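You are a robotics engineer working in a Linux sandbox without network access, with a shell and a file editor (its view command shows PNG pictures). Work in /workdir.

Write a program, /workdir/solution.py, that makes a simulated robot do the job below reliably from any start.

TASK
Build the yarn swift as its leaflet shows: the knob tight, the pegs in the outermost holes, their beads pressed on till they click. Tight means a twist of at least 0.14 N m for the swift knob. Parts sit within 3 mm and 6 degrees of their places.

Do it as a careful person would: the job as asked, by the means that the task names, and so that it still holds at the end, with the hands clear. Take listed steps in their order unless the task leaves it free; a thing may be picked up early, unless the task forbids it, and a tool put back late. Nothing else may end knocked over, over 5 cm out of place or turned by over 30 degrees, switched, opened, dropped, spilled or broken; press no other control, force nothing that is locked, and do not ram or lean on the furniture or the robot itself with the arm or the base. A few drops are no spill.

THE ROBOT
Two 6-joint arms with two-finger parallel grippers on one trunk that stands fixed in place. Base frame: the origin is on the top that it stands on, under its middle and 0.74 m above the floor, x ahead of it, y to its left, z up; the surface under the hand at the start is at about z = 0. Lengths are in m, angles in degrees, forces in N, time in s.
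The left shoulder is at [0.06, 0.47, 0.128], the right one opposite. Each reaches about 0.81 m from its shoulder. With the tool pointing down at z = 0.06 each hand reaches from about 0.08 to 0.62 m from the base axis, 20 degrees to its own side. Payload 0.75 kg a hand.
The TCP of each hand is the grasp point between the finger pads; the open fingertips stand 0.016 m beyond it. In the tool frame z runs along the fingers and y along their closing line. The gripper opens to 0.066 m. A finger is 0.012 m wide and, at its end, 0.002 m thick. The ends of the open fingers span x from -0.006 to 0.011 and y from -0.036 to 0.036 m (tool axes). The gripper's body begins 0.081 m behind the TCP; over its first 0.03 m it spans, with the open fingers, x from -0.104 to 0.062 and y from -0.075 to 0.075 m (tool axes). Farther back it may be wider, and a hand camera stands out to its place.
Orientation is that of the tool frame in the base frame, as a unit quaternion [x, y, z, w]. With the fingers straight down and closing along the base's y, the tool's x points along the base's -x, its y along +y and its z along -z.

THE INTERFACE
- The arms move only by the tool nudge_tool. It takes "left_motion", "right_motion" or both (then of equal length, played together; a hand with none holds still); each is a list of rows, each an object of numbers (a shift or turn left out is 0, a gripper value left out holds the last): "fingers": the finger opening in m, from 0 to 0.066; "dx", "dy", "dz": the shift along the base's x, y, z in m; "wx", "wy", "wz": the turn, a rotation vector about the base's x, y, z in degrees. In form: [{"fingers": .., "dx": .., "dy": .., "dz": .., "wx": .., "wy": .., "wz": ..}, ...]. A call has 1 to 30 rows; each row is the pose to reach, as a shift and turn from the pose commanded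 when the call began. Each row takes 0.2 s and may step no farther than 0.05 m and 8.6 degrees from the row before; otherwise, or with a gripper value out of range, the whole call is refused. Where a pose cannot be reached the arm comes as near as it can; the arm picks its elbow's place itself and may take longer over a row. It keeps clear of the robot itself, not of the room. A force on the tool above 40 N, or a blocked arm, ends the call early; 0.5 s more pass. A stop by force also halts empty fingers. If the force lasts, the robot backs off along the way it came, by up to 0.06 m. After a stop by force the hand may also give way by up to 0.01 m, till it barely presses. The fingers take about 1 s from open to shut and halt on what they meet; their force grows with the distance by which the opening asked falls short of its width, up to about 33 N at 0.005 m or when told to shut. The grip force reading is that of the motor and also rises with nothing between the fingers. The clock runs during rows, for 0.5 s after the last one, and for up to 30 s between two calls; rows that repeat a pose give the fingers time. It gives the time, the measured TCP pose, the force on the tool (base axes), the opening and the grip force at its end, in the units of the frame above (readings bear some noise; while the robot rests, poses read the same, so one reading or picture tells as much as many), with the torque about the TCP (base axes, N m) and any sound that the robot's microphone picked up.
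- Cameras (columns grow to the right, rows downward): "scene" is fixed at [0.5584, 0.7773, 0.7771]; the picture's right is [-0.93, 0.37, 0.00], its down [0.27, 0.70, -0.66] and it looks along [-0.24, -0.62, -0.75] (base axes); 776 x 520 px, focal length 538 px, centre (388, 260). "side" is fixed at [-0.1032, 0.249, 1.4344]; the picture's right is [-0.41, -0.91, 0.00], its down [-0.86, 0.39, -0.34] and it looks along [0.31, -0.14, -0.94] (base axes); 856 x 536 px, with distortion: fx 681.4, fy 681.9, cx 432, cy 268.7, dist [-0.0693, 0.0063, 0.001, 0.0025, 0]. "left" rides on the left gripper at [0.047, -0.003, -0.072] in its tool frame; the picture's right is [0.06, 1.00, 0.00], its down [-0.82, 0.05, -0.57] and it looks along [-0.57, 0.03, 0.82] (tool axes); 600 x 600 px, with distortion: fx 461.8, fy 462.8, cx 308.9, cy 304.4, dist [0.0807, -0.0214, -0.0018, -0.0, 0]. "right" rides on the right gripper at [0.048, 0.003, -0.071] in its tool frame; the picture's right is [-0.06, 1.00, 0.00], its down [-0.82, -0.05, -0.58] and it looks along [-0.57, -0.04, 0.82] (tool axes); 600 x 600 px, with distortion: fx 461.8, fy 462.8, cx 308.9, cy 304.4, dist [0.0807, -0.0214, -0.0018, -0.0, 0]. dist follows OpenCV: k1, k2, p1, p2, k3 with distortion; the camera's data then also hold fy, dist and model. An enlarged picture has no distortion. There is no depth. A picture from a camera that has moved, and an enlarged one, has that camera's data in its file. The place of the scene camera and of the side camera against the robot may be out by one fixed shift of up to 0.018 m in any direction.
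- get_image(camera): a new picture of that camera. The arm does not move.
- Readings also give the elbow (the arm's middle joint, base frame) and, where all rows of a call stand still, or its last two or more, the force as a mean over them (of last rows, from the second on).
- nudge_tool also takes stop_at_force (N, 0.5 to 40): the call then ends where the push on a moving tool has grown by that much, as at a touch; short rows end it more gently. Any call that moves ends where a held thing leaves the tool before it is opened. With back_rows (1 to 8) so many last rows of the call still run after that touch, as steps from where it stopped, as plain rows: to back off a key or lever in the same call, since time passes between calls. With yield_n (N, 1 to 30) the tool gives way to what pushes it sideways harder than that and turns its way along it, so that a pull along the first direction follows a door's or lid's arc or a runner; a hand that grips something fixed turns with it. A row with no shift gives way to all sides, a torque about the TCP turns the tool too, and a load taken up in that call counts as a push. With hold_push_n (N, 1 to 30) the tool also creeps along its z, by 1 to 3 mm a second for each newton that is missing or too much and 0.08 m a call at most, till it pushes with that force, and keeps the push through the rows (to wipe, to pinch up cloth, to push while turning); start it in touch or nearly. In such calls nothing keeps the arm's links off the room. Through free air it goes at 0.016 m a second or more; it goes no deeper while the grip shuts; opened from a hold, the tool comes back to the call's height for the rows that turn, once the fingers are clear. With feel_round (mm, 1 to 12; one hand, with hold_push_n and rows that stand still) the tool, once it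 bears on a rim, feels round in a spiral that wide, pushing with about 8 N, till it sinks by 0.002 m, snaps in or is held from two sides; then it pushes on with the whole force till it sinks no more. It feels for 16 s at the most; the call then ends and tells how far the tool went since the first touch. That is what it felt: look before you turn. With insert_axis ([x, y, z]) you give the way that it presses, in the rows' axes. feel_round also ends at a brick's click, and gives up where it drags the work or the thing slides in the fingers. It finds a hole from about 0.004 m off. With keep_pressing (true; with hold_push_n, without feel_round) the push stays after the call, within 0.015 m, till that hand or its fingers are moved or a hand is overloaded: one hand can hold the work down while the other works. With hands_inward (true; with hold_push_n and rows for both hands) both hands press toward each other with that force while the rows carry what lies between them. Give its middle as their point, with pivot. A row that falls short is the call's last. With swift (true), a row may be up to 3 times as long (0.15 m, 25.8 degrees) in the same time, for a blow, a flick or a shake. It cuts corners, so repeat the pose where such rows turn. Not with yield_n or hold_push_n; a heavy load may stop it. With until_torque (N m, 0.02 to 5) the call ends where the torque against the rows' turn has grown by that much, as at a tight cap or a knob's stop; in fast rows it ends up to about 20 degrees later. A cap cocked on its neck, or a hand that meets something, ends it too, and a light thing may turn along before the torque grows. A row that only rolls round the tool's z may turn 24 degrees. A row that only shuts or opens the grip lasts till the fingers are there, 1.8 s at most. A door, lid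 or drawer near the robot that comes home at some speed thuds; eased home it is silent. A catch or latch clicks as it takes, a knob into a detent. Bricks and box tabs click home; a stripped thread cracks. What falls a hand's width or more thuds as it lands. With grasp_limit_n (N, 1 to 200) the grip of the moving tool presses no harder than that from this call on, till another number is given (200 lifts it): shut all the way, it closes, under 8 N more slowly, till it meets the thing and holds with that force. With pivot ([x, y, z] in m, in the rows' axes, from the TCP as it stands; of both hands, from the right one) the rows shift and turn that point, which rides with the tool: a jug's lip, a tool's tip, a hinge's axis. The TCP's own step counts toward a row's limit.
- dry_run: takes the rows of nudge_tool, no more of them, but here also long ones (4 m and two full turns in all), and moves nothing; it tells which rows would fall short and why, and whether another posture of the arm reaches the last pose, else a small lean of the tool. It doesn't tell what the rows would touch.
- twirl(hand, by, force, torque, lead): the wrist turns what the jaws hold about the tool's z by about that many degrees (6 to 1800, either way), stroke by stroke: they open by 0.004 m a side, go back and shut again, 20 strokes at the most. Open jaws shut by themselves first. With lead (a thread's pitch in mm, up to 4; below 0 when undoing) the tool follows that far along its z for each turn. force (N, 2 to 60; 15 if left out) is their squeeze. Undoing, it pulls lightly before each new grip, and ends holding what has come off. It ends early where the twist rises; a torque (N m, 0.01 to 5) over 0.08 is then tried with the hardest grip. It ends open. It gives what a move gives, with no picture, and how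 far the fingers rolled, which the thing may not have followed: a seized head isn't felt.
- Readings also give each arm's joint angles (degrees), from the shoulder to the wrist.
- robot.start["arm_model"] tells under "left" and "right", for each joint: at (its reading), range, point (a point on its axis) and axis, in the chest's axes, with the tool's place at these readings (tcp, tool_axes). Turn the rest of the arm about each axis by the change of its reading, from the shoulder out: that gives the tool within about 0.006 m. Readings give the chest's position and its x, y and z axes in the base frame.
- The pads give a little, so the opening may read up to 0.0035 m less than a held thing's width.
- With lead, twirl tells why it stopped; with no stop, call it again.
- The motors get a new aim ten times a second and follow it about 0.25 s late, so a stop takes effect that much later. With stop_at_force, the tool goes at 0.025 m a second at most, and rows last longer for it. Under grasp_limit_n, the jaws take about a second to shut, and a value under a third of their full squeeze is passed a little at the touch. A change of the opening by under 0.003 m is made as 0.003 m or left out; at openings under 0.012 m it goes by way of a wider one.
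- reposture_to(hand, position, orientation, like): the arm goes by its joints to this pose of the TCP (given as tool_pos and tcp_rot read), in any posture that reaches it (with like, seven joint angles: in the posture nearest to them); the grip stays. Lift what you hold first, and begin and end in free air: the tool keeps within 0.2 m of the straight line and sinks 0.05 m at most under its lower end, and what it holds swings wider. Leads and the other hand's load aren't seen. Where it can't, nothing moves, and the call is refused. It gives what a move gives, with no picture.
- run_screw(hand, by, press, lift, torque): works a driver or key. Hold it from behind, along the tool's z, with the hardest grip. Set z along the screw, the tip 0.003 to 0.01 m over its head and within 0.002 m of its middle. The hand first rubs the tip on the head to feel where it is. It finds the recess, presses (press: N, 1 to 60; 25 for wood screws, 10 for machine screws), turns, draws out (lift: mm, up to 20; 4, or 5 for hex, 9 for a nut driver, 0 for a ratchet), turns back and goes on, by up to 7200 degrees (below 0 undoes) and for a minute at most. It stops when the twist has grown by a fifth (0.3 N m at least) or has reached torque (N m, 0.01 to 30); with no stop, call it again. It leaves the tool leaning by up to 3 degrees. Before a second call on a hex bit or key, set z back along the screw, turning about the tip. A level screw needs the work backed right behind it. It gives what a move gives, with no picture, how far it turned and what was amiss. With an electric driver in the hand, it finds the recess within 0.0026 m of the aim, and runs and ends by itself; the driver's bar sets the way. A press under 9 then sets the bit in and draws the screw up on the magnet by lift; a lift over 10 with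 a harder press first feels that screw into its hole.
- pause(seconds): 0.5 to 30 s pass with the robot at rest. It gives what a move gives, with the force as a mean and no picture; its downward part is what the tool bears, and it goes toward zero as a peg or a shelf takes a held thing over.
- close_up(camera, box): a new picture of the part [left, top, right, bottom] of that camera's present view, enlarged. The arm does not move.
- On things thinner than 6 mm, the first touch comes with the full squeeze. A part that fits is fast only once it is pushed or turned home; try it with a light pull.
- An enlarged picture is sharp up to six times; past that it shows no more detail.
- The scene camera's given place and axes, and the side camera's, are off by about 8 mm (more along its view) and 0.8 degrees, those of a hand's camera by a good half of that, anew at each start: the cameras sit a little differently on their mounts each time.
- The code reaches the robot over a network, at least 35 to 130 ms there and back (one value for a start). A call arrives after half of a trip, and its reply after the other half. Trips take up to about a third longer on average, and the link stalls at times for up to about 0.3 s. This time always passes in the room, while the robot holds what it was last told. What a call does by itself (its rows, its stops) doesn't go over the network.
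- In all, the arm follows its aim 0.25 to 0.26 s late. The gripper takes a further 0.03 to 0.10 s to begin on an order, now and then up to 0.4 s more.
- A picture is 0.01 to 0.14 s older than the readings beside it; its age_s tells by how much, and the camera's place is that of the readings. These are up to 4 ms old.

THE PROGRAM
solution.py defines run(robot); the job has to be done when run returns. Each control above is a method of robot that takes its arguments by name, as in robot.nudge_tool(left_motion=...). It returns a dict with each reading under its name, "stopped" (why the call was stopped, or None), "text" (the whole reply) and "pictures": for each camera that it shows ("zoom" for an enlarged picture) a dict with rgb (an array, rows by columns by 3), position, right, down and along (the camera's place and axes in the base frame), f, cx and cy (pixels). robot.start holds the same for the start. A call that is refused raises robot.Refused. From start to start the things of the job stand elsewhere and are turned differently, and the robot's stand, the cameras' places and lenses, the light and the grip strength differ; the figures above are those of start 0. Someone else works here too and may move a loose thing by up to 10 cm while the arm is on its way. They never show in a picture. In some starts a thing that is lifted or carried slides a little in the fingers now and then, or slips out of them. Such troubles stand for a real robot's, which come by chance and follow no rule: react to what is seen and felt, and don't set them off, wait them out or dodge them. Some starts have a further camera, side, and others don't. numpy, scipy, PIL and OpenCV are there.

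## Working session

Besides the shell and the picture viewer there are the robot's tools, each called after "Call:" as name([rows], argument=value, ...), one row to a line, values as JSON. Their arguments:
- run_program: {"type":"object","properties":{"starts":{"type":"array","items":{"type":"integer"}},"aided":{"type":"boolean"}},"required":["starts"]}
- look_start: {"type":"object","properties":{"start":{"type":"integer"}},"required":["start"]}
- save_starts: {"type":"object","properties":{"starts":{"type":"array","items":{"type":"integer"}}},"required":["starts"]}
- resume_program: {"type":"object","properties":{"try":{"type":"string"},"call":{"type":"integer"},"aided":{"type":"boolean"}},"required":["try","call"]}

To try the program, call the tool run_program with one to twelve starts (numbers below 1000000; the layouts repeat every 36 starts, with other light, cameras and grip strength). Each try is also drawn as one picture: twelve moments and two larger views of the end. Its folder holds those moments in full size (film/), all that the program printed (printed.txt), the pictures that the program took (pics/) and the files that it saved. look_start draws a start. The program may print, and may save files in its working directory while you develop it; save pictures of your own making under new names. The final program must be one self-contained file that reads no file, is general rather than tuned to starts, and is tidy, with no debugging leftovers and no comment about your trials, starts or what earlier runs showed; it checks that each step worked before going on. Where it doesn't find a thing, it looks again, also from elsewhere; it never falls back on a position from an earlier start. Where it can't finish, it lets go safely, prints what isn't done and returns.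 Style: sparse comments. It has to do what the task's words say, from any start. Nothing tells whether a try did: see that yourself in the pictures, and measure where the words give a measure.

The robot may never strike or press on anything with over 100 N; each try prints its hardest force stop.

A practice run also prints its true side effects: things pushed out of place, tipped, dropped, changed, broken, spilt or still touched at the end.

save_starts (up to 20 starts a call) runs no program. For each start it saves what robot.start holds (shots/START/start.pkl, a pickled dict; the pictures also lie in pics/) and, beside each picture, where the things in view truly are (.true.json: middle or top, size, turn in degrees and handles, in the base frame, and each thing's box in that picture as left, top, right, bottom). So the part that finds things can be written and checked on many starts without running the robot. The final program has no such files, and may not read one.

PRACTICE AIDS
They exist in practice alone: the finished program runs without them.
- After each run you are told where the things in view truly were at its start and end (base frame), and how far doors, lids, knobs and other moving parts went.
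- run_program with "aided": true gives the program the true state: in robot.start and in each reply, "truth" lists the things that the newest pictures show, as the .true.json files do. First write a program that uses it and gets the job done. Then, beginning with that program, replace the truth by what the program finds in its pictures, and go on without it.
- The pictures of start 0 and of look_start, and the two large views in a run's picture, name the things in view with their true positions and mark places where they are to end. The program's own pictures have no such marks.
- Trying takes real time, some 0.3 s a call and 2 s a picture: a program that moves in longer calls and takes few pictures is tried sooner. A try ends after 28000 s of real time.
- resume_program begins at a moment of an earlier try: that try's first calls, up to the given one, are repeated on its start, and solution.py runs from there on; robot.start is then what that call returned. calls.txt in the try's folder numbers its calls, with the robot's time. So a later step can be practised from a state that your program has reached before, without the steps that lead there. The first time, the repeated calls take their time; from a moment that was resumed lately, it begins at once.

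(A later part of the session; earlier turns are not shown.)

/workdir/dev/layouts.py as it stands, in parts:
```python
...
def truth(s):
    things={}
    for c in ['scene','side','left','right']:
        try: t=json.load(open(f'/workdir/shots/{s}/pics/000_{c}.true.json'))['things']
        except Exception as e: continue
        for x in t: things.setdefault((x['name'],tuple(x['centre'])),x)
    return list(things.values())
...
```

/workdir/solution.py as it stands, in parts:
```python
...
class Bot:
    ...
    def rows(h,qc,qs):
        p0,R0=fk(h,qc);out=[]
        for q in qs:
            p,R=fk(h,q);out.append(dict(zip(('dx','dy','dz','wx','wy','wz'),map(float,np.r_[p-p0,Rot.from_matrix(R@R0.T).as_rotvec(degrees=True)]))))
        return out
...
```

```bash
cd /workdir; cat dev/base0.py dev/kin.py
```

```text
import numpy as np, cv2, pickle, time
from scipy.spatial.transform import Rotation as Rot
np.set_printoptions(precision=4,suppress=True,linewidth=200)
DOWN=np.diag([-1.,1.,-1.])
def rz(a): return Rot.from_euler('z',a,degrees=True).as_matrix()
def ry(a): return Rot.from_euler('y',a,degrees=True).as_matrix()
def orient(az,pitch=0.): return rz(az)@ry(pitch)@DOWN
SH={'left':np.array([.06,.47,.128]),'right':np.array([.06,-.47,.128])}
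LOG=[]
class Bot:
    def __init__(s,robot):
        s.r=robot; s.last=robot.start; s.n=0
        s.truth=robot.start.get('truth')
        LOG.append(('start',{}, s.strip(robot.start),''))
    def strip(s,r):
        d={k:v for k,v in r.items() if k!='pictures'}
        d['pictures']={c:{k:v for k,v in p.items() if k!='rgb'} for c,p in r.get('pictures',{}).items()}
        return d
    def call(s,name,tag='',**kw):
        r=getattr(s.r,name)(**kw); s.n+=1
        if 'left_tool_pos' in r: s.last=r
        if 'truth' in r: s.truth=r['truth']
        d=s.strip(r); d['n']=s.n; d['last']=s.strip(s.last); d['last'].pop('truth',None)
        LOG.append((name,kw,d,tag)); return r
    def pose(s,h): return np.array(s.last[h+'_tool_pos']),Rot.from_quat(s.last[h+'_tcp_rot']).as_matrix()
    def shift(s,h,d,w=(0,0,0),step=0.03,turn=8.,fingers=None,hold=0,**kw):
        d=np.array(d,float);w=np.array(w,float)
        n=int(max(1,np.ceil(np.linalg.norm(d)/step),np.ceil(np.linalg.norm(w)/turn)))
        while n>0:
            m=min(n,30-hold)
            rows=[dict(zip(('dx','dy','dz','wx','wy','wz'),map(float,np.r_[d,w]*min(i,m)/n))) for i in range(1,m+1+hold)]
            if fingers is not None:
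                for r in rows:r['fingers']=fingers
            r=s.call('nudge_tool',**{h+'_motion':rows},**kw)
            d=d*(1-m/n);w=w*(1-m/n);n-=m
            if r['stopped']:break
        return r
    def go(s,h,p,R=None,**kw):
        p0,R0=s.pose(h)
        w=np.zeros(3) if R is None else Rot.from_matrix(R@R0.T).as_rotvec(degrees=True)
        return s.shift(h,np.array(p)-p0,w,**kw)
    def pic(s,c,tag=''): return s.call('get_image',tag,camera=c)['pictures'][c]
    def zoom(s,c,box,tag=''): return s.call('close_up',tag,camera=c,box=[int(b) for b in box])['pictures']['zoom']
    def thing(s,name,k=0): return [t for t in s.truth if t['name']==name][k]
    def dump(s): pickle.dump(LOG,open('log.pkl','wb'))
    def say(s,h,msg=''):
        r=s.last
        print(s.n,msg,r[h+'_tool_pos'],'F',r[h+'_wrist_force'],'T',r[h+'_wrist_torque'],'gap',r[h+'_finger_gap'],r[h+'_gripper_force'],r['stopped'],[ (k,v) for k,v in r.items() if 'reach' in k or 'sound' in k or 'hear' in k])
def project(p,X):
    X=np.asarray(X,float)-p['position']; z=X@p['along']; x=X@p['right']/z; y=X@p['down']/z
    if 'dist' in p:
        k1,k2,p1,p2,k3=p['dist'];r=x*x+y*y;g=1+k1*r+k2*r*r+k3*r**3
        x,y=x*g+2*p1*x*y+p2*(r+2*x*x),y*g+p1*(r+2*y*y)+2*p2*x*y
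    return np.stack([p['f']*x+p['cx'],p.get('fy',p['f'])*y+p['cy']],-1)
CAM=np.array([.0475,0,-.072]);ALONG=np.array([-.574,0,.819])
def view_pose(X,dist,az,pitch,off=0.):
    R=orient(az,pitch); a=ry(off)@ALONG
    return np.array(X)-R@(CAM+a*dist),R
def azi(h,X): return np.degrees(np.arctan2(X[1]-SH[h][1],X[0]-SH[h][0]))
import numpy as np
from scipy.spatial.transform import Rotation as Rot
DOWN=np.diag([-1.,1.,-1.])
def rz(a): return Rot.from_euler('z',a,degrees=True).as_matrix()
def ry(a): return Rot.from_euler('y',a,degrees=True).as_matrix()
def rx(a): return Rot.from_euler('x',a,degrees=True).as_matrix()
def orient(az,pitch=0.): return rz(az)@ry(pitch)@DOWN
class Chain:
    def __init__(s,m,chest=(0,0,0.128)):
        i=[0,1,3,4,5,6]
        s.q0=np.array(m['at'])[i]; s.P=np.array(m['point'])[i]+chest; A=np.array(m['axis'])[i]; s.A=A/np.linalg.norm(A,axis=1)[:,None]
        s.lim=np.array(m['range'])[i]; s.p0=np.array(m['tcp'])+chest
        u,_,v=np.linalg.svd(np.array(m['tool_axes']).T); s.R0=u@v
    def fk(s,q,full=False):
        R=np.eye(3);t=np.zeros(3);P=[];A=[]
        for k in range(6):
            P.append(R@s.P[k]+t);A.append(R@s.A[k])
            r=Rot.from_rotvec(s.A[k]*np.radians(q[k]-s.q0[k])).as_matrix()
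            t=t+R@(s.P[k]-r@s.P[k]);R=R@r
        if full: return R@s.p0+t,R@s.R0,np.array(P),np.array(A)
        return R@s.p0+t,R@s.R0
SH={'left':np.array([.06,.47,.128]),'right':np.array([.06,-.47,.128])}
L1=np.hypot(.0596,.3);A1=np.arctan2(.0596,.3);L2=.3;L3=.1998
def fk(h,q,full=False):
    s=-1 if h=='left' else 1
    R1=rz(s*q[0]);R2=R1@ry(q[1]);E=SH[h]+R2@[.0596,0,.3];R3=R2@ry(q[2]);W=E+R3@[0,0,L2]
    R4=R3@rz(s*q[3]);R5=R4@ry(q[4]);R6=R5@rz(s*q[5]);p=W+R6[:,2]*L3
    if full: return p,R6,np.array([SH[h],SH[h],E,W,W,W]),np.array([s*R1[:,2],R2[:,1],R3[:,1],s*R4[:,2],R5[:,1],s*R6[:,2]])
    return p,R6
def ik(h,p,R):
    s=-1 if h=='left' else 1
    w=p-R[:,2]*L3-SH[h];a=np.degrees(np.arctan2(w[1],w[0]));r=np.hypot(w[0],w[1]);d=np.linalg.norm(w)
    c=np.clip((d*d-L1*L1-L2*L2)/(2*L1*L2),-1,1);e=np.arccos(c)
    q2=np.degrees(np.arctan2(r,w[2])-np.arctan2(L2*np.sin(e),L1+L2*np.cos(e))-A1);q3=np.degrees(e+A1)
    M=(rz(a)@ry(q2+q3)).T@R
    return np.array([s*a,q2,q3,s*np.degrees(np.arctan2(M[1,2],M[0,2])),np.degrees(np.arccos(np.clip(M[2,2],-1,1))),s*np.degrees(np.arctan2(M[2,1],-M[2,0]))])
def jac(h,q):
    p,R,P,A=fk(h,q,True)
    return np.vstack([np.cross(A,p-P).T,A.T])
```

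```bash
cd /workdir; cat dev/vis0.py dev/c4.py dev/layouts.py
```

```text
import numpy as np, cv2, pickle, glob, json
from scipy.spatial.transform import Rotation as Rot
from scipy.optimize import least_squares
np.set_printoptions(precision=4,suppress=True,linewidth=200)
def unit(v): return v/np.linalg.norm(v,axis=-1,keepdims=True)
def rotv(w): return Rot.from_rotvec(w).as_matrix()
class View:
    def __init__(s,pic):
        s.rgb=pic['rgb'];s.p=np.array(pic['position'],float)
        u,_,v=np.linalg.svd(np.array([pic['right'],pic['down'],pic['along']]).T);s.R=u@v
        s.p0,s.R0=s.p.copy(),s.R.copy()
        s.f=np.array([pic['f'],pic.get('fy',pic['f'])]);s.c=np.array([pic['cx'],pic['cy']])-.5;s.k=np.array(pic.get('dist',np.zeros(5)),float)
        g=cv2.GaussianBlur(s.rgb.astype(np.float32),(0,0),.8)
        l=np.log(g+12);m=l.mean(2)
        s.feat=np.dstack([m,1.5*(l[...,0]-l[...,2]),2*(l[...,1]-.5*(l[...,0]+l[...,2]))]).astype(np.float32)
    def pix(s,C):
        z=np.maximum(C[...,2],1e-3);x,y=C[...,0]/z,C[...,1]/z;k1,k2,p1,p2,k3=s.k
        r=np.minimum(x*x+y*y,1.5);g=1+r*(k1+r*(k2+r*k3))
        return np.stack([x*g+2*p1*x*y+p2*(r+2*x*x),y*g+p1*(r+2*y*y)+2*p2*x*y],-1)*s.f+s.c
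    def project(s,X): return s.pix((X-s.p)@s.R)
    def ray(s,u):
        K=np.array([[s.f[0],0,s.c[0]],[0,s.f[1],s.c[1]],[0,0,1]])
        n=cv2.undistortPoints(np.array(u,float).reshape(-1,1,2),K,s.k).reshape(np.shape(u))
        return unit(np.concatenate([n,np.ones(n.shape[:-1]+(1,))],-1))@s.R.T
    def sample(s,u):
        u=u.astype(np.float32);return cv2.remap(s.feat,u[...,0],u[...,1],cv2.INTER_LINEAR,borderMode=cv2.BORDER_REPLICATE)
    def edges(s,u,n,L):
        t=np.arange(-L-1,L+1.01,.5);tan=n[:,::-1]*[1,-1]
        P=sum(s.sample(u[:,None]+t[:,None]*n[:,None]+k*tan[:,None]) for k in(-1.5,0,1.5))/3
        g=np.linalg.norm(P[:,2:]-P[:,:-2],axis=2);t=t[1:-1]
        sc=np.where((g[:,1:-1]>=g[:,2:])&(g[:,1:-1]>=g[:,:-2]),np.sqrt(g[:,1:-1])*np.exp(-.5*(t[1:-1]/L)**2*1.5),0)
        i=sc.argmax(1)+1;r=np.arange(len(u));a,b,c=g[r,i-1],g[r,i],g[r,i+1]
        return t[i]+.25*(a-c)/np.minimum(a-2*b+c,-1e-6),np.where(sc.max(1)>0,b,0)
class Turned:
    def __init__(s,prof): s.pr=np.array(prof,float)/1000
    def inside(s,X,m=3e-4):
        r=np.hypot(X[...,0],X[...,1]);z=X[...,2];o=np.zeros(r.shape,bool)
        for (r0,z0),(r1,z1) in zip(s.pr[:-1],s.pr[1:]):
            if z1>z0: o|=(z>=max(z0,s.pr[:,1].min()+m))&(z<=min(z1,s.pr[:,1].max()-m))&(r<r0+(r1-r0)*(z-z0)/(z1-z0)-m)
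        return o
    def contour(s,c,step):
        """returns descriptors (vertex i, frac, angle, along)"""
        pr=s.pr;d=np.diff(pr,axis=0);N=unit(np.c_[d[:,1],-d[:,0]]);rho,pc=np.hypot(*c[:2]),np.arctan2(c[1],c[0]);D=[]
        for i in range(1,len(pr)):
            if pr[i,0]==0: continue
            n=int(np.clip(2*np.pi*pr[i,0]/step,16,200));a=pc+np.arange(n)*2*np.pi/n
            face=lambda j:N[j,0]*(rho*np.cos(a-pc)-pr[i,0])+N[j,1]*(c[2]-pr[i,1])>0
            f0=face(i-1);f1=face(i) if i<len(N) else ~f0
            sharp=i>=len(N) or N[i-1]@N[i]<.8
            convex=i>=len(N) or d[i-1,0]*d[i,1]-d[i-1,1]*d[i,0]>0
            keep=((f0!=f1)&convex)|(f0&f1&sharp)
            D+=[(i-1,1,x,0) for x in a[keep]]
        for j in range(len(N)):
            if abs(N[j,0])<1e-3 or d[j,1]<0: continue
            k=(N[j,0]*pr[j,0]-N[j,1]*(c[2]-pr[j,1]))/(N[j,0]*rho)
            n=int(np.linalg.norm(d[j])/step)
            if abs(k)<1: D+=[(j,(m+.5)/n,pc+sg*np.arccos(k),1) for sg in(1,-1) for m in range(n)]
        return np.array(D).reshape(-1,4)
    def points(s,D):
        j=D[:,0].astype(int);d=s.pr[j+1]-s.pr[j];q=s.pr[j]+d*D[:,1:2];c,sn=np.cos(D[:,2]),np.sin(D[:,2])
        P=np.c_[q[:,0]*c,q[:,0]*sn,q[:,1]]
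        T=np.where(D[:,3:]>0,unit(np.c_[d[:,0]*c,d[:,0]*sn,d[:,1]]),np.c_[-sn,c,0*c])
        return P,T
    def hidden(s,P,c):
        t=np.r_[np.linspace(.0008,.01,10),np.linspace(.012,.14,50)]
        return s.inside(P[:,None]+unit(c-P)[:,None]*t[:,None]).any(1)
def load(run):
    LOG=pickle.load(open(run+'/log.pkl','rb'));fs=sorted(f for f in glob.glob(run+'/pics/*.png') if not f.split('/')[-1].startswith('000_'))
    fs.sort(key=lambda f:int(f.split('/')[-1].split('_')[0]));out=[]
    L=[l for l in LOG[1:] if l[2]['pictures']]
    assert len(L)==len(fs),(len(L),len(fs))
    for (name,kw,d,tag),f in zip(L,fs):
        pic=dict(list(d['pictures'].values())[0]);pic['rgb']=cv2.imread(f)[:,:,::-1]
        v=View(pic);v.tag=tag;v.file=f;v.cam=kw['camera'];v.last=d['last'];v.zoom=name=='close_up';v.truth=d.get('truth');v.n=d['n'];out.append(v)
    return LOG,out
class Bar:
    def __init__(s,up,holes=(90,120,150),band=(40,70),rh=5.3,notch=14.5,rc=4.4):
        s.up=up;s.notch=notch/1000;seg=[];L,W,H=165,14,16;zc=8 if up else 16
        def add(a,b,n0,n1): seg.append(np.r_[a,b,n0,n1])
        for sx in(1,-1):
            for sy in(1,-1):
                add((sx*notch,sy*W,H),(sx*L,sy*W,H),(0,0,1),(0,sy,0));add((sx*notch,sy*W,0),(sx*L,sy*W,0),(0,0,-1),(0,sy,0))
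                add((sx*L,sy*W,0),(sx*L,sy*W,H),(sx,0,0),(0,sy,0))
                for zz,nz in(((8,1),(0,-1)) if up else((16,1),(8,-1))): add((0,sy*W,zz),(sx*notch,sy*W,zz),(0,0,nz),(0,sy,0))
                for b in band: add((sx*b,sy*W,0),(sx*b,sy*W,H),(0,sy,0),(0,sy,0))
            add((sx*L,-W,H),(sx*L,W,H),(0,0,1),(sx,0,0));add((sx*L,-W,0),(sx*L,W,0),(0,0,-1),(sx,0,0))
            for b in band: add((sx*b,-W,H),(sx*b,W,H),(0,0,1),(0,0,1))
        s.seg=np.array(seg,float);s.seg[:,:6]/=1000
        s.holes=np.array([(0,zc,rc)]+[(sx*x,H,rh) for sx in(1,-1) for x in holes])/1000
    def inside(s,X,m=3e-4):
        x,y,z=abs(X[...,0]),abs(X[...,1]),X[...,2]
        return (x<.165-m)&(y<.014-m)&(z>m)&(z<.016-m)&~((x<s.notch+m)&((z>.008-m) if s.up else (z<.008+m)))
    def contour(s,c,step):
        D=[]
        for j,g in enumerate(s.seg):
            f0,f1=(c-g[:3])@g[6:9]>0,(c-g[:3])@g[9:]>0;n=int(np.linalg.norm(g[3:6]-g[:3])/step)
            if f0!=f1 or (f0 and g[6:9]@g[9:]>0): D+=[(j,(m+.5)/n,0) for m in range(n)]
        for j,g in enumerate(s.holes): D+=[(j,a,1) for a in np.arange(16)*np.pi/8]
        return np.array(D)
    def points(s,D):
        j=D[:,0].astype(int);h=D[:,2]>0;g=s.seg[j];k=s.holes[np.where(h,j,0)];a=D[:,1]
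        P=np.where(h[:,None],np.c_[k[:,0]+k[:,2]*np.cos(a),k[:,2]*np.sin(a),k[:,1]],g[:,:3]+(g[:,3:6]-g[:,:3])*D[:,1:2])
        return P,np.where(h[:,None],np.c_[-np.sin(a),np.cos(a),0*a],unit(g[:,3:6]-g[:,:3]))
    hidden=Turned.hidden
class Ball:
    def __init__(s,r=13,z=11): s.r=r/1000;s.o=np.array([0,0,z/1000])
    def inside(s,X,m=3e-4): return np.linalg.norm(X-s.o,axis=-1)<s.r-m
    def contour(s,c,step):
        n=int(np.clip(2*np.pi*s.r/step,16,200));return np.c_[np.tile(c,(n,1)),np.arange(n)*2*np.pi/n]
    def points(s,D):
        if not len(D): return np.zeros((0,3)),np.zeros((0,3))
        v=D[0,:3]-s.o;d=np.linalg.norm(v);v=v/d;a=unit(np.cross(v,[.3,.9,.1]));b=np.cross(v,a);c,sn=np.cos(D[:,3:]),np.sin(D[:,3:]);k=s.r/d
        return s.o+s.r*(k*v+np.sqrt(1-k*k)*(c*a+sn*b)),-sn*a+c*b
    def hidden(s,P,c): return P[:,2]<0
MODELS={'bearing ring':Turned([(0,0),(20,0),(20,8.3),(19.3,9),(4.4,9),(4.4,8)]),
'brass collar':Turned([(0,0),(12,0),(12,8.3),(11.3,9),(4.4,9),(4.4,8)]),
'turned column':Turned([(0,0),(20,0),(20,8),(14,16),(14,34),(20,42),(20,50),(4.4,50),(4.4,49)]),
'swift foot':Turned([(0,0),(65,0),(65,9),(62,11),(26,17),(22.5,22),(3.9,22),(3.9,116.5),(2.8,118),(0,118)]),
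'swift peg':Turned([(0,11),(8,11),(8,19),(7,23),(7,81),(4,81),(4,88),(3,89),(0,89)]),
'swift knob':Turned([(0,0),(15.5,0),(16.3,3),(16.3,17),(14,20),(0,20)]),
'peg bead':Ball(),'teal swift arm':Bar(True),'orange swift arm':Bar(False)}
class Obj:
    def __init__(s,t):
        s.name=t['name'];s.m=MODELS[s.name];s.p=np.array(t['centre'],float);s.p[2]=t['foot_top_z'][0];s.R=Rot.from_euler('z',t['yaw'],degrees=True).as_matrix()
def fmask(u):
    x,y=u[:,0],u[:,1]
    return (y>160)&((x<190-(np.maximum(y,260)-260)*.4)|(x>420+(np.maximum(y,260)-260)*.35))
def samples(v,o,px=6,others=()):
    c=(v.p-o.p)@o.R;D=o.m.contour(c,np.linalg.norm(c)/v.f[0]*px);P,Tn=o.m.points(D);X=P@o.R.T+o.p;u=v.project(X)
    ok=(u>5).all(1)&(u<595).all(1)&((X-v.p)@v.R[:,2]>.02)
    if not v.zoom: ok&=~fmask(u)
    D,P,Tn,u,X=D[ok],P[ok],Tn[ok],u[ok],X[ok];ok=~o.m.hidden(P,c)
    for q in others:
        if q is not o and np.linalg.norm(q.p-o.p)<.22: ok&=~q.m.hidden((X-q.p)@q.R,(v.p-q.p)@q.R) if not isinstance(q.m,Ball) else True
    D,P,Tn,u,X=D[ok],P[ok],Tn[ok],u[ok],X[ok]
    return D,X,u,unit(v.project(X+1e-4*Tn@o.R.T)-u)[:,::-1]*[1,-1]
def coarse(v,u,n,S,blur=2.5):
    g=cv2.GaussianBlur(v.feat,(0,0),blur);gx,gy=cv2.Sobel(g,cv2.CV_32F,1,0)/8,cv2.Sobel(g,cv2.CV_32F,0,1)/8
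    gx,gy=[np.pad(a,((S,S),(S,S),(0,0))) for a in(gx,gy)];acc=0
    for (x,y),(a,b) in zip(np.round(u).astype(int),n):
        sl=np.s_[y:y+2*S+1:2,x:x+2*S+1:2]
        e=np.linalg.norm(gx[sl]*a+gy[sl]*b,axis=2)-np.linalg.norm(gy[sl]*a-gx[sl]*b,axis=2);acc=acc+np.clip(e,0,.06)
    j,i=np.unravel_index(acc.argmax(),acc.shape);return np.array([2*i-S,2*j-S]),acc.max()/len(u)
def draw(v,objs):
    im=v.rgb[:,:,::-1].copy()
    for o in objs:
        for q in samples(v,o,5)[2]: cv2.circle(im,(int(q[0]*16),int(q[1]*16)),10,(0,0,255),-1,cv2.LINE_AA,4)
    return im
def fitcam(v,objs,Ls=(12,8,5,3,2,2)):
    for L in Ls:
        S=[samples(v,o,6,objs) for o in objs];X,u,n=[np.concatenate([s[k] for s in S]) for k in(1,2,3)]
        d,g=v.edges(u,n,L);tg=u+n*d[:,None];w=np.clip(g/.06,0,1);p,R=v.p.copy(),v.R.copy()
        def res(x):
            v.p=p+x[3:];v.R=rotv(x[:3])@R
            return np.r_[((v.project(X)-tg)*n).sum(1)*w,(v.p-v.p0)/.01]
        o=least_squares(res,np.zeros(6),loss='cauchy',f_scale=max(.4,L/5),x_scale='jac');res(o.x)
    v.obs=[];i=0
    for s in S: k=len(s[0]);v.obs.append((s[0],tg[i:i+k],n[i:i+k],w[i:i+k]));i+=k
    return np.mean(abs(o.fun)<.5)
def align(v,objs,S=70):
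    best=None
    for roll in(-4,-2,0,2,4):
        v.R=v.R0@rotv([0,0,np.radians(roll)])
        Sm=[samples(v,o,14) for o in objs];u,n=[np.concatenate([s[k] for s in Sm]) for k in(2,3)]
        sh,sc=coarse(v,u,n,S);m=u.mean(0)
        if best is None or sc>best[0]: best=(sc,rotv(np.cross(v.ray(m+sh),v.ray(m)))@v.R)
    v.R=best[1]
import sys;sys.path.insert(0,'/workdir/dev')
from kin import *
import pickle
from scipy.optimize import least_squares
np.set_printoptions(precision=2,suppress=True,linewidth=200)
V=pickle.load(open(sys.argv[1]+'/poses.pkl','rb'))
rotv=lambda w:Rot.from_rotvec(w).as_matrix()
def grav(h,q):
    p,R,P,A=fk(h,q,True)
    ms=[(1,(P[1]+P[2])/2,.8),(2,(P[2]+P[3])/2,.8),(4,P[3]+R[:,2]*.09,.8)]
    t=np.zeros(6)
    for j in range(6):
        for k,c,m in ms:
            if j<=k: t[j]+=np.cross(c-P[j],[0,0,-9.81*m])@A[j]
    return t
for h in('left','right'):
  W=[v for v in V if v['cam']==h and v['tag']=='cal']
  tp=lambda v:(np.array(v['last'][h+'_tool_pos']),Rot.from_quat(v['last'][h+'_tcp_rot']).as_matrix())
  Rm=Rot.from_matrix([tp(v)[1].T@v['R0'] for v in W]).mean().as_matrix();pm=np.mean([tp(v)[1].T@(v['p0']-tp(v)[0]) for v in W],0)
  print(h,'mount',pm*1000,'scatter',np.std([tp(v)[1].T@(v['p0']-tp(v)[0]) for v in W],0)*1000)
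  for v in W:
    R=v['R0']@Rm.T;v['qq']=ik(h,v['p0']-R@pm,R);v['g']=grav(h,v['qq'])
    J=jac(h,v['qq']);v['s']=np.tanh(3*np.r_[(J[:3].T@v['last'][h+'_wrist_force'])[:3],(J[3:].T@v['last'][h+'_wrist_torque'])[3:]*10])
  sig=np.r_[[5]*6,[.45]*3,[4]*3,[1]*6,[5]*6,[1]*6,[2]*6,[1]*6]
  for name,use in(('off',range(12)),('off+sag',range(18)),('off+base',list(range(12))+list(range(18,24))),('off+sag+base',range(24)),('off+sag+backlash',list(range(18))+list(range(24,30))),('off+sag+gain',list(range(18))+list(range(30,36))),('all',range(36))):
    use=list(use)
    def res(y,raw=False):
        x=np.zeros(42);x[use]=y;r=[]
        for v in W:
            p,R=fk(h,v['qq']+x[:6]+x[12:18]*v['g']+x[24:30]*v['s']+x[30:36]*v['qq']/100)
            B=rotv(np.radians(x[21:24]));p=B@(p-SH[h])+SH[h]+x[18:21]/1000;R=B@R
            pc=p+R@(pm+x[9:12]/1000);Rc=R@rotv(np.radians(x[6:9]))@Rm
            X=v['p']+v['R'][:,2]*.3
            r.append(np.r_[(pc+Rc[:,2]*.3-X)*1000,Rot.from_matrix(Rc@v['R'].T).as_rotvec(degrees=True)*4])
        if raw: return np.array(r)
        return np.r_[np.ravel(r)/.5,y/sig[use]]
    o=least_squares(res,np.zeros(len(use)),loss='cauchy',f_scale=2);r=res(o.x,True)
    print(name,'med',np.median(abs(r),0)/[1,1,1,4,4,4],'\n   ',o.x)
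import json,pickle,numpy as np
L=np.array([0.06,0.47]);R=np.array([0.06,-0.47])
def truth(s):
    things={}
    for c in ['scene','side','left','right']:
        try: t=json.load(open(f'/workdir/shots/{s}/pics/000_{c}.true.json'))['things']
        except Exception as e: continue
        for x in t: things.setdefault((x['name'],tuple(x['centre'])),x)
    return list(things.values())
if __name__=='__main__':
  for s in range(40):
    T=truth(s)
    g=lambda n:[np.array(x['centre'][:2]) for x in T if x['name']==n]
    y=lambda n:[x['yaw'] for x in T if x['name']==n]
    f=g('swift foot')[0]
    d=lambda p,S:np.linalg.norm(p-S)
    small=g('peg bead')+g('swift knob')+g('brass collar')+g('bearing ring')+g('turned column')
    print(s,'foot',f,'dL %.2f dR %.2f'%(d(f,L),d(f,R)),'| arms dL',*['%.2f/%d'%(d(g(n)[0],L),y(n)[0]) for n in('teal swift arm','orange swift arm')],'| pegs dR %.2f-%.2f dF %.2f'%(min(d(p,R) for p in g('swift peg')),max(d(p,R) for p in g('swift peg')),min(d(p,f) for p in g('swift peg'))),'| small dR %.2f-%.2f'%(min(d(p,R) for p in small),max(d(p,R) for p in small)),'knob dL %.2f'%d(g('swift knob')[0],L), 'x %.2f-%.2f'%(min(p[0] for p in small),max(p[0] for p in small)),'gap %.3f'%min(d(p,q) for i,p in enumerate(small) for q in small[:i]))
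```

View /workdir/start0/pics/000_scene.png

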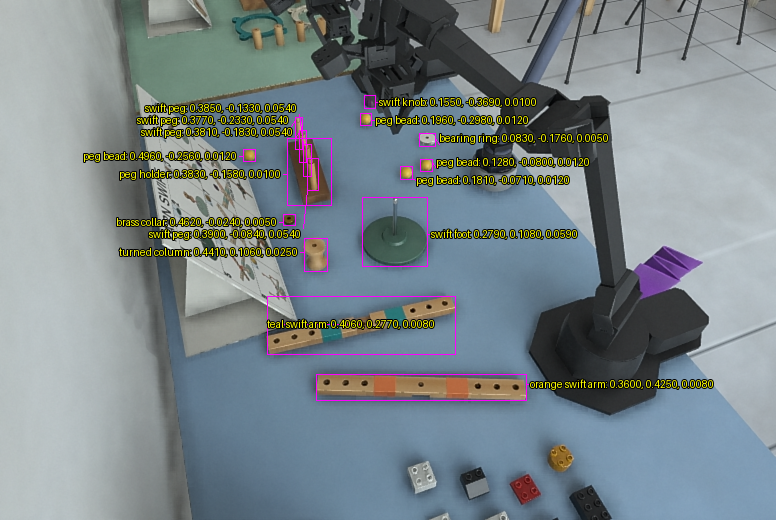

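```bash
cd /workdir; python3 dev/layouts.py; python3 -c "
import sys;sys.path.insert(0,'dev')
from layouts import *
for t in truth(1): print({k:v for k,v in t.items() if k!='box'})
"; cat dev/e3.py
```

```text
0 foot [0.279 0.108] dL 0.42 dR 0.62 | arms dL 0.40/-6 0.30/157 | pegs dR 0.40-0.51 dF 0.22 | small dR 0.14-0.69 knob dL 0.84 x 0.08-0.50 gap 0.054
1 foot [0.252 0.006] dL 0.50 dR 0.51 | arms dL 0.41/180 0.20/-20 | pegs dR 0.37-0.44 dF 0.27 | small dR 0.15-0.56 knob dL 0.63 x 0.15-0.58 gap 0.062
2 foot [0.196 0.143] dL 0.35 dR 0.63 | arms dL 0.40/-177 0.34/-2 | pegs dR 0.40-0.45 dF 0.28 | small dR 0.24-0.70 knob dL 0.56 x 0.07-0.48 gap 0.092
3 foot [0.406 0.052] dL 0.54 dR 0.63 | arms dL 0.43/-3 0.24/1 | pegs dR 0.38-0.46 dF 0.23 | small dR 0.26-0.51 knob dL 0.99 x 0.26-0.48 gap 0.085
4 foot [0.28  0.065] dL 0.46 dR 0.58 | arms dL 0.37/-13 0.31/-5 | pegs dR 0.44-0.53 dF 0.21 | small dR 0.23-0.66 knob dL 0.72 x 0.11-0.41 gap 0.063
5 foot [0.345 0.1  ] dL 0.47 dR 0.64 | arms dL 0.38/0 0.24/-168 | pegs dR 0.41-0.49 dF 0.23 | small dR 0.24-0.54 knob dL 0.74 x 0.16-0.39 gap 0.068
6 foot [ 0.295 -0.03 ] dL 0.55 dR 0.50 | arms dL 0.46/-6 0.28/-175 | pegs dR 0.27-0.38 dF 0.20 | small dR 0.25-0.67 knob dL 0.62 x 0.10-0.48 gap 0.090
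7 foot [ 0.325 -0.061] dL 0.59 dR 0.49 | arms dL 0.40/-4 0.40/-5 | pegs dR 0.36-0.46 dF 0.17 | small dR 0.17-0.67 knob dL 0.72 x 0.03-0.37 gap 0.053
8 foot [ 0.327 -0.065] dL 0.60 dR 0.49 | arms dL 0.39/-173 0.23/-166 | pegs dR 0.39-0.43 dF 0.13 | small dR 0.20-0.61 knob dL 0.88 x 0.08-0.45 gap 0.079
9 foot [0.299 0.041] dL 0.49 dR 0.56 | arms dL 0.30/167 0.30/160 | pegs dR 0.42-0.51 dF 0.14 | small dR 0.19-0.70 knob dL 0.87 x 0.06-0.49 gap 0.076
10 foot [0.252 0.116] dL 0.40 dR 0.62 | arms dL 0.28/5 0.39/20 | pegs dR 0.54-0.64 dF 0.23 | small dR 0.15-0.71 knob dL 0.61 x 0.15-0.39 gap 0.095
11 foot [0.323 0.058] dL 0.49 dR 0.59 | arms dL 0.21/173 0.50/2 | pegs dR 0.43-0.53 dF 0.19 | small dR 0.27-0.70 knob dL 0.67 x 0.05-0.34 gap 0.077
12 foot [0.325 0.065] dL 0.48 dR 0.60 | arms dL 0.48/-19 0.30/-8 | pegs dR 0.42-0.48 dF 0.17 | small dR 0.21-0.73 knob dL 0.79 x 0.10-0.46 gap 0.065
13 foot [ 0.274 -0.023] dL 0.54 dR 0.50 | arms dL 0.34/26 0.30/-178 | pegs dR 0.31-0.45 dF 0.22 | small dR 0.19-0.61 knob dL 1.00 x 0.09-0.55 gap 0.078
14 foot [0.379 0.124] dL 0.47 dR 0.67 | arms dL 0.31/-7 0.46/171 | pegs dR 0.42-0.55 dF 0.16 | small dR 0.26-0.55 knob dL 0.69 x 0.19-0.46 gap 0.065
15 foot [0.156 0.046] dL 0.43 dR 0.52 | arms dL 0.26/-1 0.31/174 | pegs dR 0.35-0.47 dF 0.20 | small dR 0.13-0.58 knob dL 0.88 x 0.07-0.38 gap 0.057
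16 foot [0.194 0.03 ] dL 0.46 dR 0.52 | arms dL 0.37/0 0.27/8 | pegs dR 0.38-0.46 dF 0.30 | small dR 0.15-0.58 knob dL 0.59 x 0.19-0.47 gap 0.060
17 foot [0.262 0.111] dL 0.41 dR 0.62 | arms dL 0.28/15 0.26/0 | pegs dR 0.42-0.49 dF 0.19 | small dR 0.16-0.69 knob dL 0.69 x 0.09-0.38 gap 0.081
18 foot [0.41  0.042] dL 0.55 dR 0.62 | arms dL 0.32/13 0.37/-30 | pegs dR 0.44-0.53 dF 0.11 | small dR 0.19-0.60 knob dL 0.84 x 0.05-0.39 gap 0.083
19 foot [0.414 0.114] dL 0.50 dR 0.68 | arms dL 0.38/-87 0.35/7 | pegs dR 0.46-0.55 dF 0.19 | small dR 0.15-0.54 knob dL 0.72 x 0.03-0.38 gap 0.079
20 foot [ 0.269 -0.057] dL 0.57 dR 0.46 | arms dL 0.39/-10 0.21/175 | pegs dR 0.40-0.48 dF 0.15 | small dR 0.19-0.66 knob dL 0.90 x 0.23-0.44 gap 0.049
21 foot [0.435 0.132] dL 0.50 dR 0.71 | arms dL 0.27/0 0.24/1 | pegs dR 0.36-0.49 dF 0.22 | small dR 0.21-0.71 knob dL 0.60 x 0.04-0.41 gap 0.062
22 foot [0.234 0.029] dL 0.47 dR 0.53 | arms dL 0.36/-165 0.38/172 | pegs dR 0.48-0.58 dF 0.13 | small dR 0.22-0.64 knob dL 0.76 x 0.17-0.42 gap 0.058
23 foot [0.268 0.061] dL 0.46 dR 0.57 | arms dL 0.43/0 0.40/-173 | pegs dR 0.39-0.48 dF 0.20 | small dR 0.24-0.72 knob dL 0.87 x 0.15-0.54 gap 0.086
24 foot [0.406 0.103] dL 0.50 dR 0.67 | arms dL 0.40/-2 0.38/-179 | pegs dR 0.45-0.53 dF 0.15 | small dR 0.20-0.78 knob dL 0.55 x 0.12-0.43 gap 0.097
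25 foot [0.216 0.027] dL 0.47 dR 0.52 | arms dL 0.23/180 0.46/-3 | pegs dR 0.33-0.47 dF 0.23 | small dR 0.16-0.56 knob dL 0.91 x 0.11-0.47 gap 0.044
26 foot [0.195 0.07 ] dL 0.42 dR 0.56 | arms dL 0.28/-166 0.30/5 | pegs dR 0.33-0.45 dF 0.24 | small dR 0.20-0.61 knob dL 0.58 x 0.08-0.34 gap 0.065
27 foot [ 0.286 -0.161] dL 0.67 dR 0.38 | arms dL 0.48/-6 0.26/172 | pegs dR 0.35-0.40 dF 0.17 | small dR 0.18-0.53 knob dL 0.87 x 0.12-0.52 gap 0.093
28 foot [0.314 0.098] dL 0.45 dR 0.62 | arms dL 0.27/5 0.28/1 | pegs dR 0.42-0.51 dF 0.19 | small dR 0.32-0.71 knob dL 0.62 x 0.00-0.46 gap 0.086
29 foot [0.382 0.117] dL 0.48 dR 0.67 | arms dL 0.31/1 0.44/-7 | pegs dR 0.43-0.53 dF 0.19 | small dR 0.13-0.59 knob dL 0.75 x 0.14-0.43 gap 0.068
30 foot [0.236 0.088] dL 0.42 dR 0.59 | arms dL 0.39/-3 0.39/-10 | pegs dR 0.48-0.61 dF 0.23 | small dR 0.20-0.72 knob dL 0.70 x 0.15-0.44 gap 0.070
31 foot [0.286 0.039] dL 0.49 dR 0.56 | arms dL 0.38/163 0.38/-6 | pegs dR 0.44-0.54 dF 0.19 | small dR 0.21-0.49 knob dL 0.74 x 0.07-0.36 gap 0.056
32 foot [0.322 0.075] dL 0.47 dR 0.60 | arms dL 0.43/11 0.37/12 | pegs dR 0.41-0.50 dF 0.15 | small dR 0.23-0.63 knob dL 0.58 x 0.02-0.41 gap 0.076
33 foot [0.425 0.075] dL 0.54 dR 0.66 | arms dL 0.36/-3 0.27/170 | pegs dR 0.40-0.49 dF 0.20 | small dR 0.37-0.59 knob dL 0.57 x 0.07-0.47 gap 0.049
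34 foot [0.25  0.039] dL 0.47 dR 0.54 | arms dL 0.33/-170 0.26/-173 | pegs dR 0.42-0.47 dF 0.17 | small dR 0.15-0.63 knob dL 0.59 x 0.05-0.42 gap 0.071
35 foot [0.291 0.068] dL 0.46 dR 0.59 | arms dL 0.38/-175 0.47/89 | pegs dR 0.44-0.55 dF 0.18 | small dR 0.31-0.72 knob dL 0.65 x 0.12-0.48 gap 0.074
36 foot [0.279 0.108] dL 0.42 dR 0.62 | arms dL 0.40/-6 0.30/157 | pegs dR 0.40-0.51 dF 0.22 | small dR 0.14-0.69 knob dL 0.84 x 0.08-0.50 gap 0.054
37 foot [0.252 0.006] dL 0.50 dR 0.51 | arms dL 0.41/180 0.20/-20 | pegs dR 0.37-0.44 dF 0.27 | small dR 0.15-0.56 knob dL 0.63 x 0.15-0.58 gap 0.062
38 foot [0.196 0.143] dL 0.35 dR 0.63 | arms dL 0.40/-177 0.34/-2 | pegs dR 0.40-0.45 dF 0.28 | small dR 0.24-0.70 knob dL 0.56 x 0.07-0.48 gap 0.092
39 foot [0.406 0.052] dL 0.54 dR 0.63 | arms dL 0.43/-3 0.24/1 | pegs dR 0.38-0.46 dF 0.23 | small dR 0.26-0.51 knob dL 0.99 x 0.26-0.48 gap 0.085
{'name': 'swift foot', 'centre': [0.252, 0.006, 0.059], 'size': [0.13, 0.13, 0.118], 'yaw': 89.0, 'tilt': 0, 'foot_top_z': [0.0, 0.118]}
{'name': 'turned column', 'centre': [0.406, -0.078, 0.025], 'size': [0.04, 0.038, 0.05], 'yaw': -20.0, 'tilt': 0, 'foot_top_z': [0.0, 0.05]}
{'name': 'bearing ring', 'centre': [0.288, -0.284, 0.005], 'size': [0.04, 0.04, 0.009], 'yaw': 8.0, 'tilt': 0, 'foot_top_z': [0.0, 0.009]}
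{'name': 'brass collar', 'centre': [0.253, -0.229, 0.005], 'size': [0.024, 0.024, 0.009], 'yaw': 179.0, 'tilt': 0, 'foot_top_z': [0.0, 0.009]}
{'name': 'teal swift arm', 'centre': [0.296, 0.134, 0.008], 'size': [0.33, 0.028, 0.016], 'yaw': 180.0, 'tilt': 0, 'foot_top_z': [0.0, 0.016]}
{'name': 'orange swift arm', 'centre': [0.153, 0.296, 0.008], 'size': [0.33, 0.028, 0.016], 'yaw': -20.0, 'tilt': 0, 'foot_top_z': [0.0, 0.016]}
{'name': 'swift peg', 'centre': [0.412, -0.211, 0.054], 'size': [0.016, 0.016, 0.089], 'yaw': -90.0, 'tilt': 0, 'foot_top_z': [0.009, 0.098]}
{'name': 'swift peg', 'centre': [0.412, -0.261, 0.054], 'size': [0.016, 0.016, 0.089], 'yaw': -90.0, 'tilt': 0, 'foot_top_z': [0.009, 0.098]}
{'name': 'swift peg', 'centre': [0.412, -0.311, 0.054], 'size': [0.016, 0.016, 0.089], 'yaw': -90.0, 'tilt': 0, 'foot_top_z': [0.009, 0.098]}
{'name': 'swift peg', 'centre': [0.412, -0.361, 0.054], 'size': [0.016, 0.016, 0.089], 'yaw': -90.0, 'tilt': 0, 'foot_top_z': [0.009, 0.098]}
{'name': 'swift knob', 'centre': [0.257, -0.133, 0.01], 'size': [0.034, 0.032, 0.02], 'yaw': -53.0, 'tilt': 0, 'foot_top_z': [0.0, 0.02]}
{'name': 'peg bead', 'centre': [0.267, -0.345, 0.012], 'size': [0.026, 0.025, 0.024], 'yaw': -6.0, 'tilt': 0, 'foot_top_z': [0.0, 0.024]}
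{'name': 'peg bead', 'centre': [0.58, -0.272, 0.012], 'size': [0.026, 0.025, 0.024], 'yaw': -42.0, 'tilt': 0, 'foot_top_z': [0.0, 0.024]}
{'name': 'peg bead', 'centre': [0.148, -0.345, 0.012], 'size': [0.026, 0.025, 0.024], 'yaw': 131.0, 'tilt': 0, 'foot_top_z': [0.0, 0.024]}
{'name': 'peg bead', 'centre': [0.314, -0.221, 0.012], 'size': [0.026, 0.025, 0.024], 'yaw': -97.0, 'tilt': 0, 'foot_top_z': [0.0, 0.024]}
{'name': 'black two-by-two sloped brick', 'centre': [0.348, 0.491, 0.012], 'size': [0.032, 0.032, 0.023], 'yaw': 89.0, 'tilt': 0, 'foot_top_z': [0.0, 0.023]}
def run(robot):
    b=Bot(robot)
    rng=np.random.default_rng(0)
    def rows(h,qc,qs):
        p0,R0=fk(h,qc);out=[]
        for q in qs:
            p,R=fk(h,q);out.append(dict(zip(('dx','dy','dz','wx','wy','wz'),map(float,np.r_[p-p0,Rot.from_matrix(R@R0.T).as_rotvec(degrees=True)]))))
        return out
    try:
      for h,P in(('left',[0.25,0.01,0.16]),('right',[0.3,-0.2,0.16])):
        P=np.array(P);R=orient(azi(h,P))
        r=b.call('reposture_to',hand=h,position=list(P),orientation=list(Rot.from_matrix(R).as_quat()));print(r['text'][-600:] if h=='left' else '')
        q0=ik(h,P,R);st={'qc':q0.copy()}
        def play(qs,tag,pause=False):
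            b.call('nudge_tool',**{h+'_motion':rows(h,st['qc'],qs)});st['qc']=qs[-1].copy()
            if tag:
                p,Rm=b.pose(h);s='%s e %s dp %s'%(tag,np.round(ik(h,p,Rm)-st['qc'],2),np.round((p-fk(h,st['qc'])[0])*1000,1))
                if pause:
                    b.call('pause',seconds=1.);s+=' then %s'%np.round((b.pose(h)[0]-p)*1000,1)
                print(s)
        play([q0],'abs',True)
        qa=ik(h,P+[0.012,0.008,0.02],R)
        for name,qa,n in(('diag4',q0+[2,-2,-2,2,2,2],4),('diag12',q0+[2,-2,-2,2,2,2],12),('up4',q0+[2,2,2,2,-2,2],4)):
            for k in range(6):
                qt=q0+rng.normal(0,.15,6)
                play([qa,qa],'');play([qa+(qt-qa)*(i+1)/n for i in range(n)],name,k<2)
        for name,amp,n,per in(('d10',1.5,10,1),('d20',1.5,20,1),('d20s',1.5,12,2),('d28',1.2,28,1)):
            for k in range(6):
                qt=q0+rng.normal(0,.4,6);A=np.array([.7,1,-1,.7,.7,.7])*amp
                play([qt+A*(1-i/n)*(-1)**i for i in range(n) for _ in range(per)]+[qt],name,k<2)
        b.go(h,[0.3,SH[h][1],0.25],orient(0))
    finally: b.dump()
```

```bash
cd /workdir; cat > dev/core0.py <<'EOF'
import numpy as np, cv2, pickle, time
from scipy.spatial.transform import Rotation as Rot
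np.set_printoptions(precision=4,suppress=True,linewidth=200)
DOWN=np.diag([-1.,1.,-1.]);Z=np.array([0,0,1.])
def rz(a):
    c,s=np.cos(np.radians(a)),np.sin(np.radians(a));return np.array([[c,-s,0],[s,c,0],[0,0,1]])
def ry(a):
    c,s=np.cos(np.radians(a)),np.sin(np.radians(a));return np.array([[c,0,s],[0,1,0],[-s,0,c]])
def rotv(w): return Rot.from_rotvec(np.radians(w)).as_matrix()
def vecr(R): return Rot.from_matrix(R).as_rotvec(degrees=True)
def orient(az,pitch=0.): return rz(az)@ry(pitch)@DOWN
SH={'left':np.array([.06,.47,.128]),'right':np.array([.06,-.47,.128])}
L1=np.hypot(.0596,.3);A1=np.arctan2(.0596,.3);L2=.3;L3=.1998
def fk(h,q,full=False):
    s=-1 if h=='left' else 1
    R1=rz(s*q[0]);R2=R1@ry(q[1]);E=SH[h]+R2@[.0596,0,.3];R3=R2@ry(q[2]);W=E+R3@[0,0,L2]
    R4=R3@rz(s*q[3]);R5=R4@ry(q[4]);R6=R5@rz(s*q[5]);p=W+R6[:,2]*L3
    if full: return p,R6,np.array([SH[h],SH[h],E,W,W,W]),np.array([s*R1[:,2],R2[:,1],R3[:,1],s*R4[:,2],R5[:,1],s*R6[:,2]])
    return p,R6
def ik(h,p,R):
    s=-1 if h=='left' else 1
    w=p-R[:,2]*L3-SH[h];a=np.degrees(np.arctan2(w[1],w[0]));r=np.hypot(w[0],w[1]);d=np.linalg.norm(w)
    c=np.clip((d*d-L1*L1-L2*L2)/(2*L1*L2),-1,1);e=np.arccos(c)
    q2=np.degrees(np.arctan2(r,w[2])-np.arctan2(L2*np.sin(e),L1+L2*np.cos(e))-A1);q3=np.degrees(e+A1)
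    M=(rz(a)@ry(q2+q3)).T@R
    return np.array([s*a,q2,q3,s*np.degrees(np.arctan2(M[1,2],M[0,2])),np.degrees(np.arccos(np.clip(M[2,2],-1,1))),s*np.degrees(np.arctan2(M[2,1],-M[2,0]))])
def jac(h,q):
    p,R,P,A=fk(h,q,True)
    return np.vstack([np.cross(A,p-P).T,A.T])
def azi(h,X): return np.degrees(np.arctan2(X[1]-SH[h][1],X[0]-SH[h][0]))
CAL1={'left':[0.84,0.35,-0.48,-4.93,-0.52,5.11,-0.32,-0.15,-0.07,-3.93,5.45,0.35,-2.99,-2.0,-1.76,0.31,-0.25,-0.84],
'right':[-0.24,0.31,0.2,2.37,1.36,1.49,-0.21,0.17,-0.01,-1.27,2.26,4.77,6.77,-3.52,1.1,0.18,-0.34,-0.24]}
LAG=np.array([.3,.55,.45,.2,.15,.33])
LOG=[]
CAM=np.array([.0475,0,-.072]);ALONG=np.array([-.574,0,.819])
def view_pose(X,dist,az,pitch,off=0.):
    R=orient(az,pitch); a=ry(off)@ALONG
    return np.array(X)-R@(CAM+a*dist),R
class Bot:
    def __init__(s,robot):
        s.r=robot; s.last=robot.start; s.n=0
        s.truth=robot.start.get('truth')
        LOG.append(('start',{}, s.strip(robot.start),''))
        s.L,s.R=Arm(s,'left'),Arm(s,'right')
    def strip(s,r):
        d={k:v for k,v in r.items() if k!='pictures'}
        d['pictures']={c:{k:v for k,v in p.items() if k!='rgb'} for c,p in r.get('pictures',{}).items()}
        return d
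    def call(s,name,tag='',**kw):
        r=getattr(s.r,name)(**kw); s.n+=1
        if 'left_tool_pos' in r: s.last=r
        if 'truth' in r: s.truth=r['truth']
        d=s.strip(r); d['n']=s.n; d['last']=s.strip(s.last); d['last'].pop('truth',None)
        d['qc']={a.h:a.qc.copy() for a in(s.L,s.R)}
        LOG.append((name,kw,d,tag)); return r
    def pic(s,c,tag=''): return s.call('get_image',tag,camera=c)['pictures'][c]
    def zoom(s,c,box,tag=''): return s.call('close_up',tag,camera=c,box=[int(b) for b in box])['pictures']['zoom']
    def thing(s,name,k=0): return [t for t in s.truth if t['name']==name][k]
    def dump(s): pickle.dump(LOG,open('log.pkl','wb'))
class Arm:
    def __init__(s,b,h):
        s.b,s.h=b,h;s.cal=np.array(CAL1[h]);s.qc=s.q-s.sag(s.q)
    def get(s,k): return s.b.last[s.h+'_'+k]
    @property
    def q(s): return ik(s.h,np.array(s.get('tool_pos')),Rot.from_quat(s.get('tcp_rot')).as_matrix())
    def sag(s,q):
        p,R,P,A=fk(s.h,q,True);return np.array([0,2*np.linalg.norm((P[3]-P[0])[:2]),.5,0,0,0])
    def fk(s,q):
        x=s.cal;p,R=fk(s.h,q+x[:6]);B=rotv(x[15:18]);return B@(p-SH[s.h])+SH[s.h]+x[12:15]/1000,B@R
    def ik(s,p,R):
        x=s.cal;B=rotv(x[15:18]);return ik(s.h,B.T@(p-SH[s.h]-x[12:15]/1000)+SH[s.h],B.T@R)-x[:6]
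    def pose(s): return s.fk(s.q)
    def play(s,qs,fingers=None,tag='',**kw):
        for i in range(0,len(qs),30):
            p0,R0=fk(s.h,s.qc);rows=[]
            for q in qs[i:i+30]:
                p,R=fk(s.h,q);rows.append(dict(zip(('dx','dy','dz','wx','wy','wz'),map(float,np.r_[p-p0,vecr(R@R0.T)]))))
                if fingers is not None: rows[-1]['fingers']=float(fingers)
            s.qc=q.copy();r=s.b.call('nudge_tool',tag,**{s.h+'_motion':rows},**kw)
            if r['stopped']: s.qc=s.q-s.sag(s.q);break
        return r
    def go(s,p,R=None,step=.03,joint=False,**kw):
        p0,R0=s.pose();R=R0 if R is None else R;p=np.array(p,float);w=vecr(R@R0.T);q0=s.q;q1=s.ik(p,R)
        n=int(max(2,np.ceil(np.linalg.norm(p-p0)/step),np.ceil(np.linalg.norm(w)/7)))
        if joint: n=int(max(n,abs(q1-q0).max()/4));qs=[q0+(q1-q0)*i/n for i in range(n+1)]
        else: qs=[s.ik(p0+(p-p0)*i/n,rotv(w*i/n)@R0) for i in range(n+1)]
        e=s.qc+s.sag(q0)-q0;out=[]
        for a,c in zip(qs[:-1],qs[1:]):
            e=np.clip(e+(c-a)*4,-LAG,LAG);out.append(c+e-s.sag(c))
        r=s.play(out,**kw);LOG[-1][2]['qt']=q1;s.err=(s.pose()[0]-p)*1000;return r
    def trim(s,X,off=np.zeros(3),tol=.0004,n=4):
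        out=[]
        for k in range(n+1):
            p,R=s.pose();e=(np.array(X)-p-R@off)[:2];out.append(np.round(e*1000,1))
            if np.linalg.norm(e)<tol or k==n:break
            q=s.q;J=np.array([(lambda a:a[0]+a[1]@off)(s.fk(q+np.eye(6)[j]))-p-R@off for j in(3,4)]).T[:2]
            d=np.linalg.solve(J,e);qc=s.qc.copy()
            for j,x in zip((3,4),d):
                if abs(x)>.05: qc[j]=q[j]+x+LAG[j]*np.sign(x) if k==0 or (s.qc[j]-q[j])*x<0 else qc[j]+x
            s.play([(s.qc+qc)/2,qc],tag='trim')
        return out
    def grip(s,w,**kw): return s.play([s.qc],fingers=w,**kw)
    def say(s,msg=''):
        r=s.b.last;g=s.get
        print(s.b.n,s.h[0],msg,np.round(s.pose()[0]*1000,1),'F',g('wrist_force'),'T',g('wrist_torque'),'gap',g('finger_gap'),g('gripper_force'),r['stopped'] or '',{k:v for k,v in r.items() if not k.startswith(('left_','right_','chest')) and k not in('text','pictures','truth','stopped','clock')} or '')
EOF
cat > dev/e4.py <<'EOF'
def run(robot):
    b=Bot(robot);L,R=b.L,b.R
    try:
        F=np.array([.252,.006,0]);Ro=orient(azi('left',F))
        R.go([.3,-.45,.2],orient(0))
        for g in(.066,.04,.028,.014,0):
            R.grip(g);R.say('gap');b.pic('right','fingers')
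        R.grip(.066)
        L.go(F+[0,0,.17],Ro,fingers=.04);print(L.err);L.say()
        L.go(F+[0,0,.145],step=.01);print(L.err,L.trim(F));b.pic('left')
        L.go(F+[0,0,.09],Ro,step=.015);print(L.err,L.trim(F));L.say()
        L.grip(0);L.say('grip');b.pic('left')
        for z in(.10,.11,.125):
            L.go(F+[0,0,z],Ro,step=.01);L.say('lift');b.pic('scene');print(b.thing('swift foot'))
        G=np.array([.18,.0,0])
        L.go(G+[0,0,.125],Ro);L.say()
        L.go(G+[0,0,.088],Ro,step=.01);L.say();L.grip(.04);L.go(G+[0,0,.2],Ro);b.pic('scene');print(b.thing('swift foot'))
    finally: b.dump()
EOF
cat dev/core0.py dev/e4.py > solution.py
```

```text
(no output)
```

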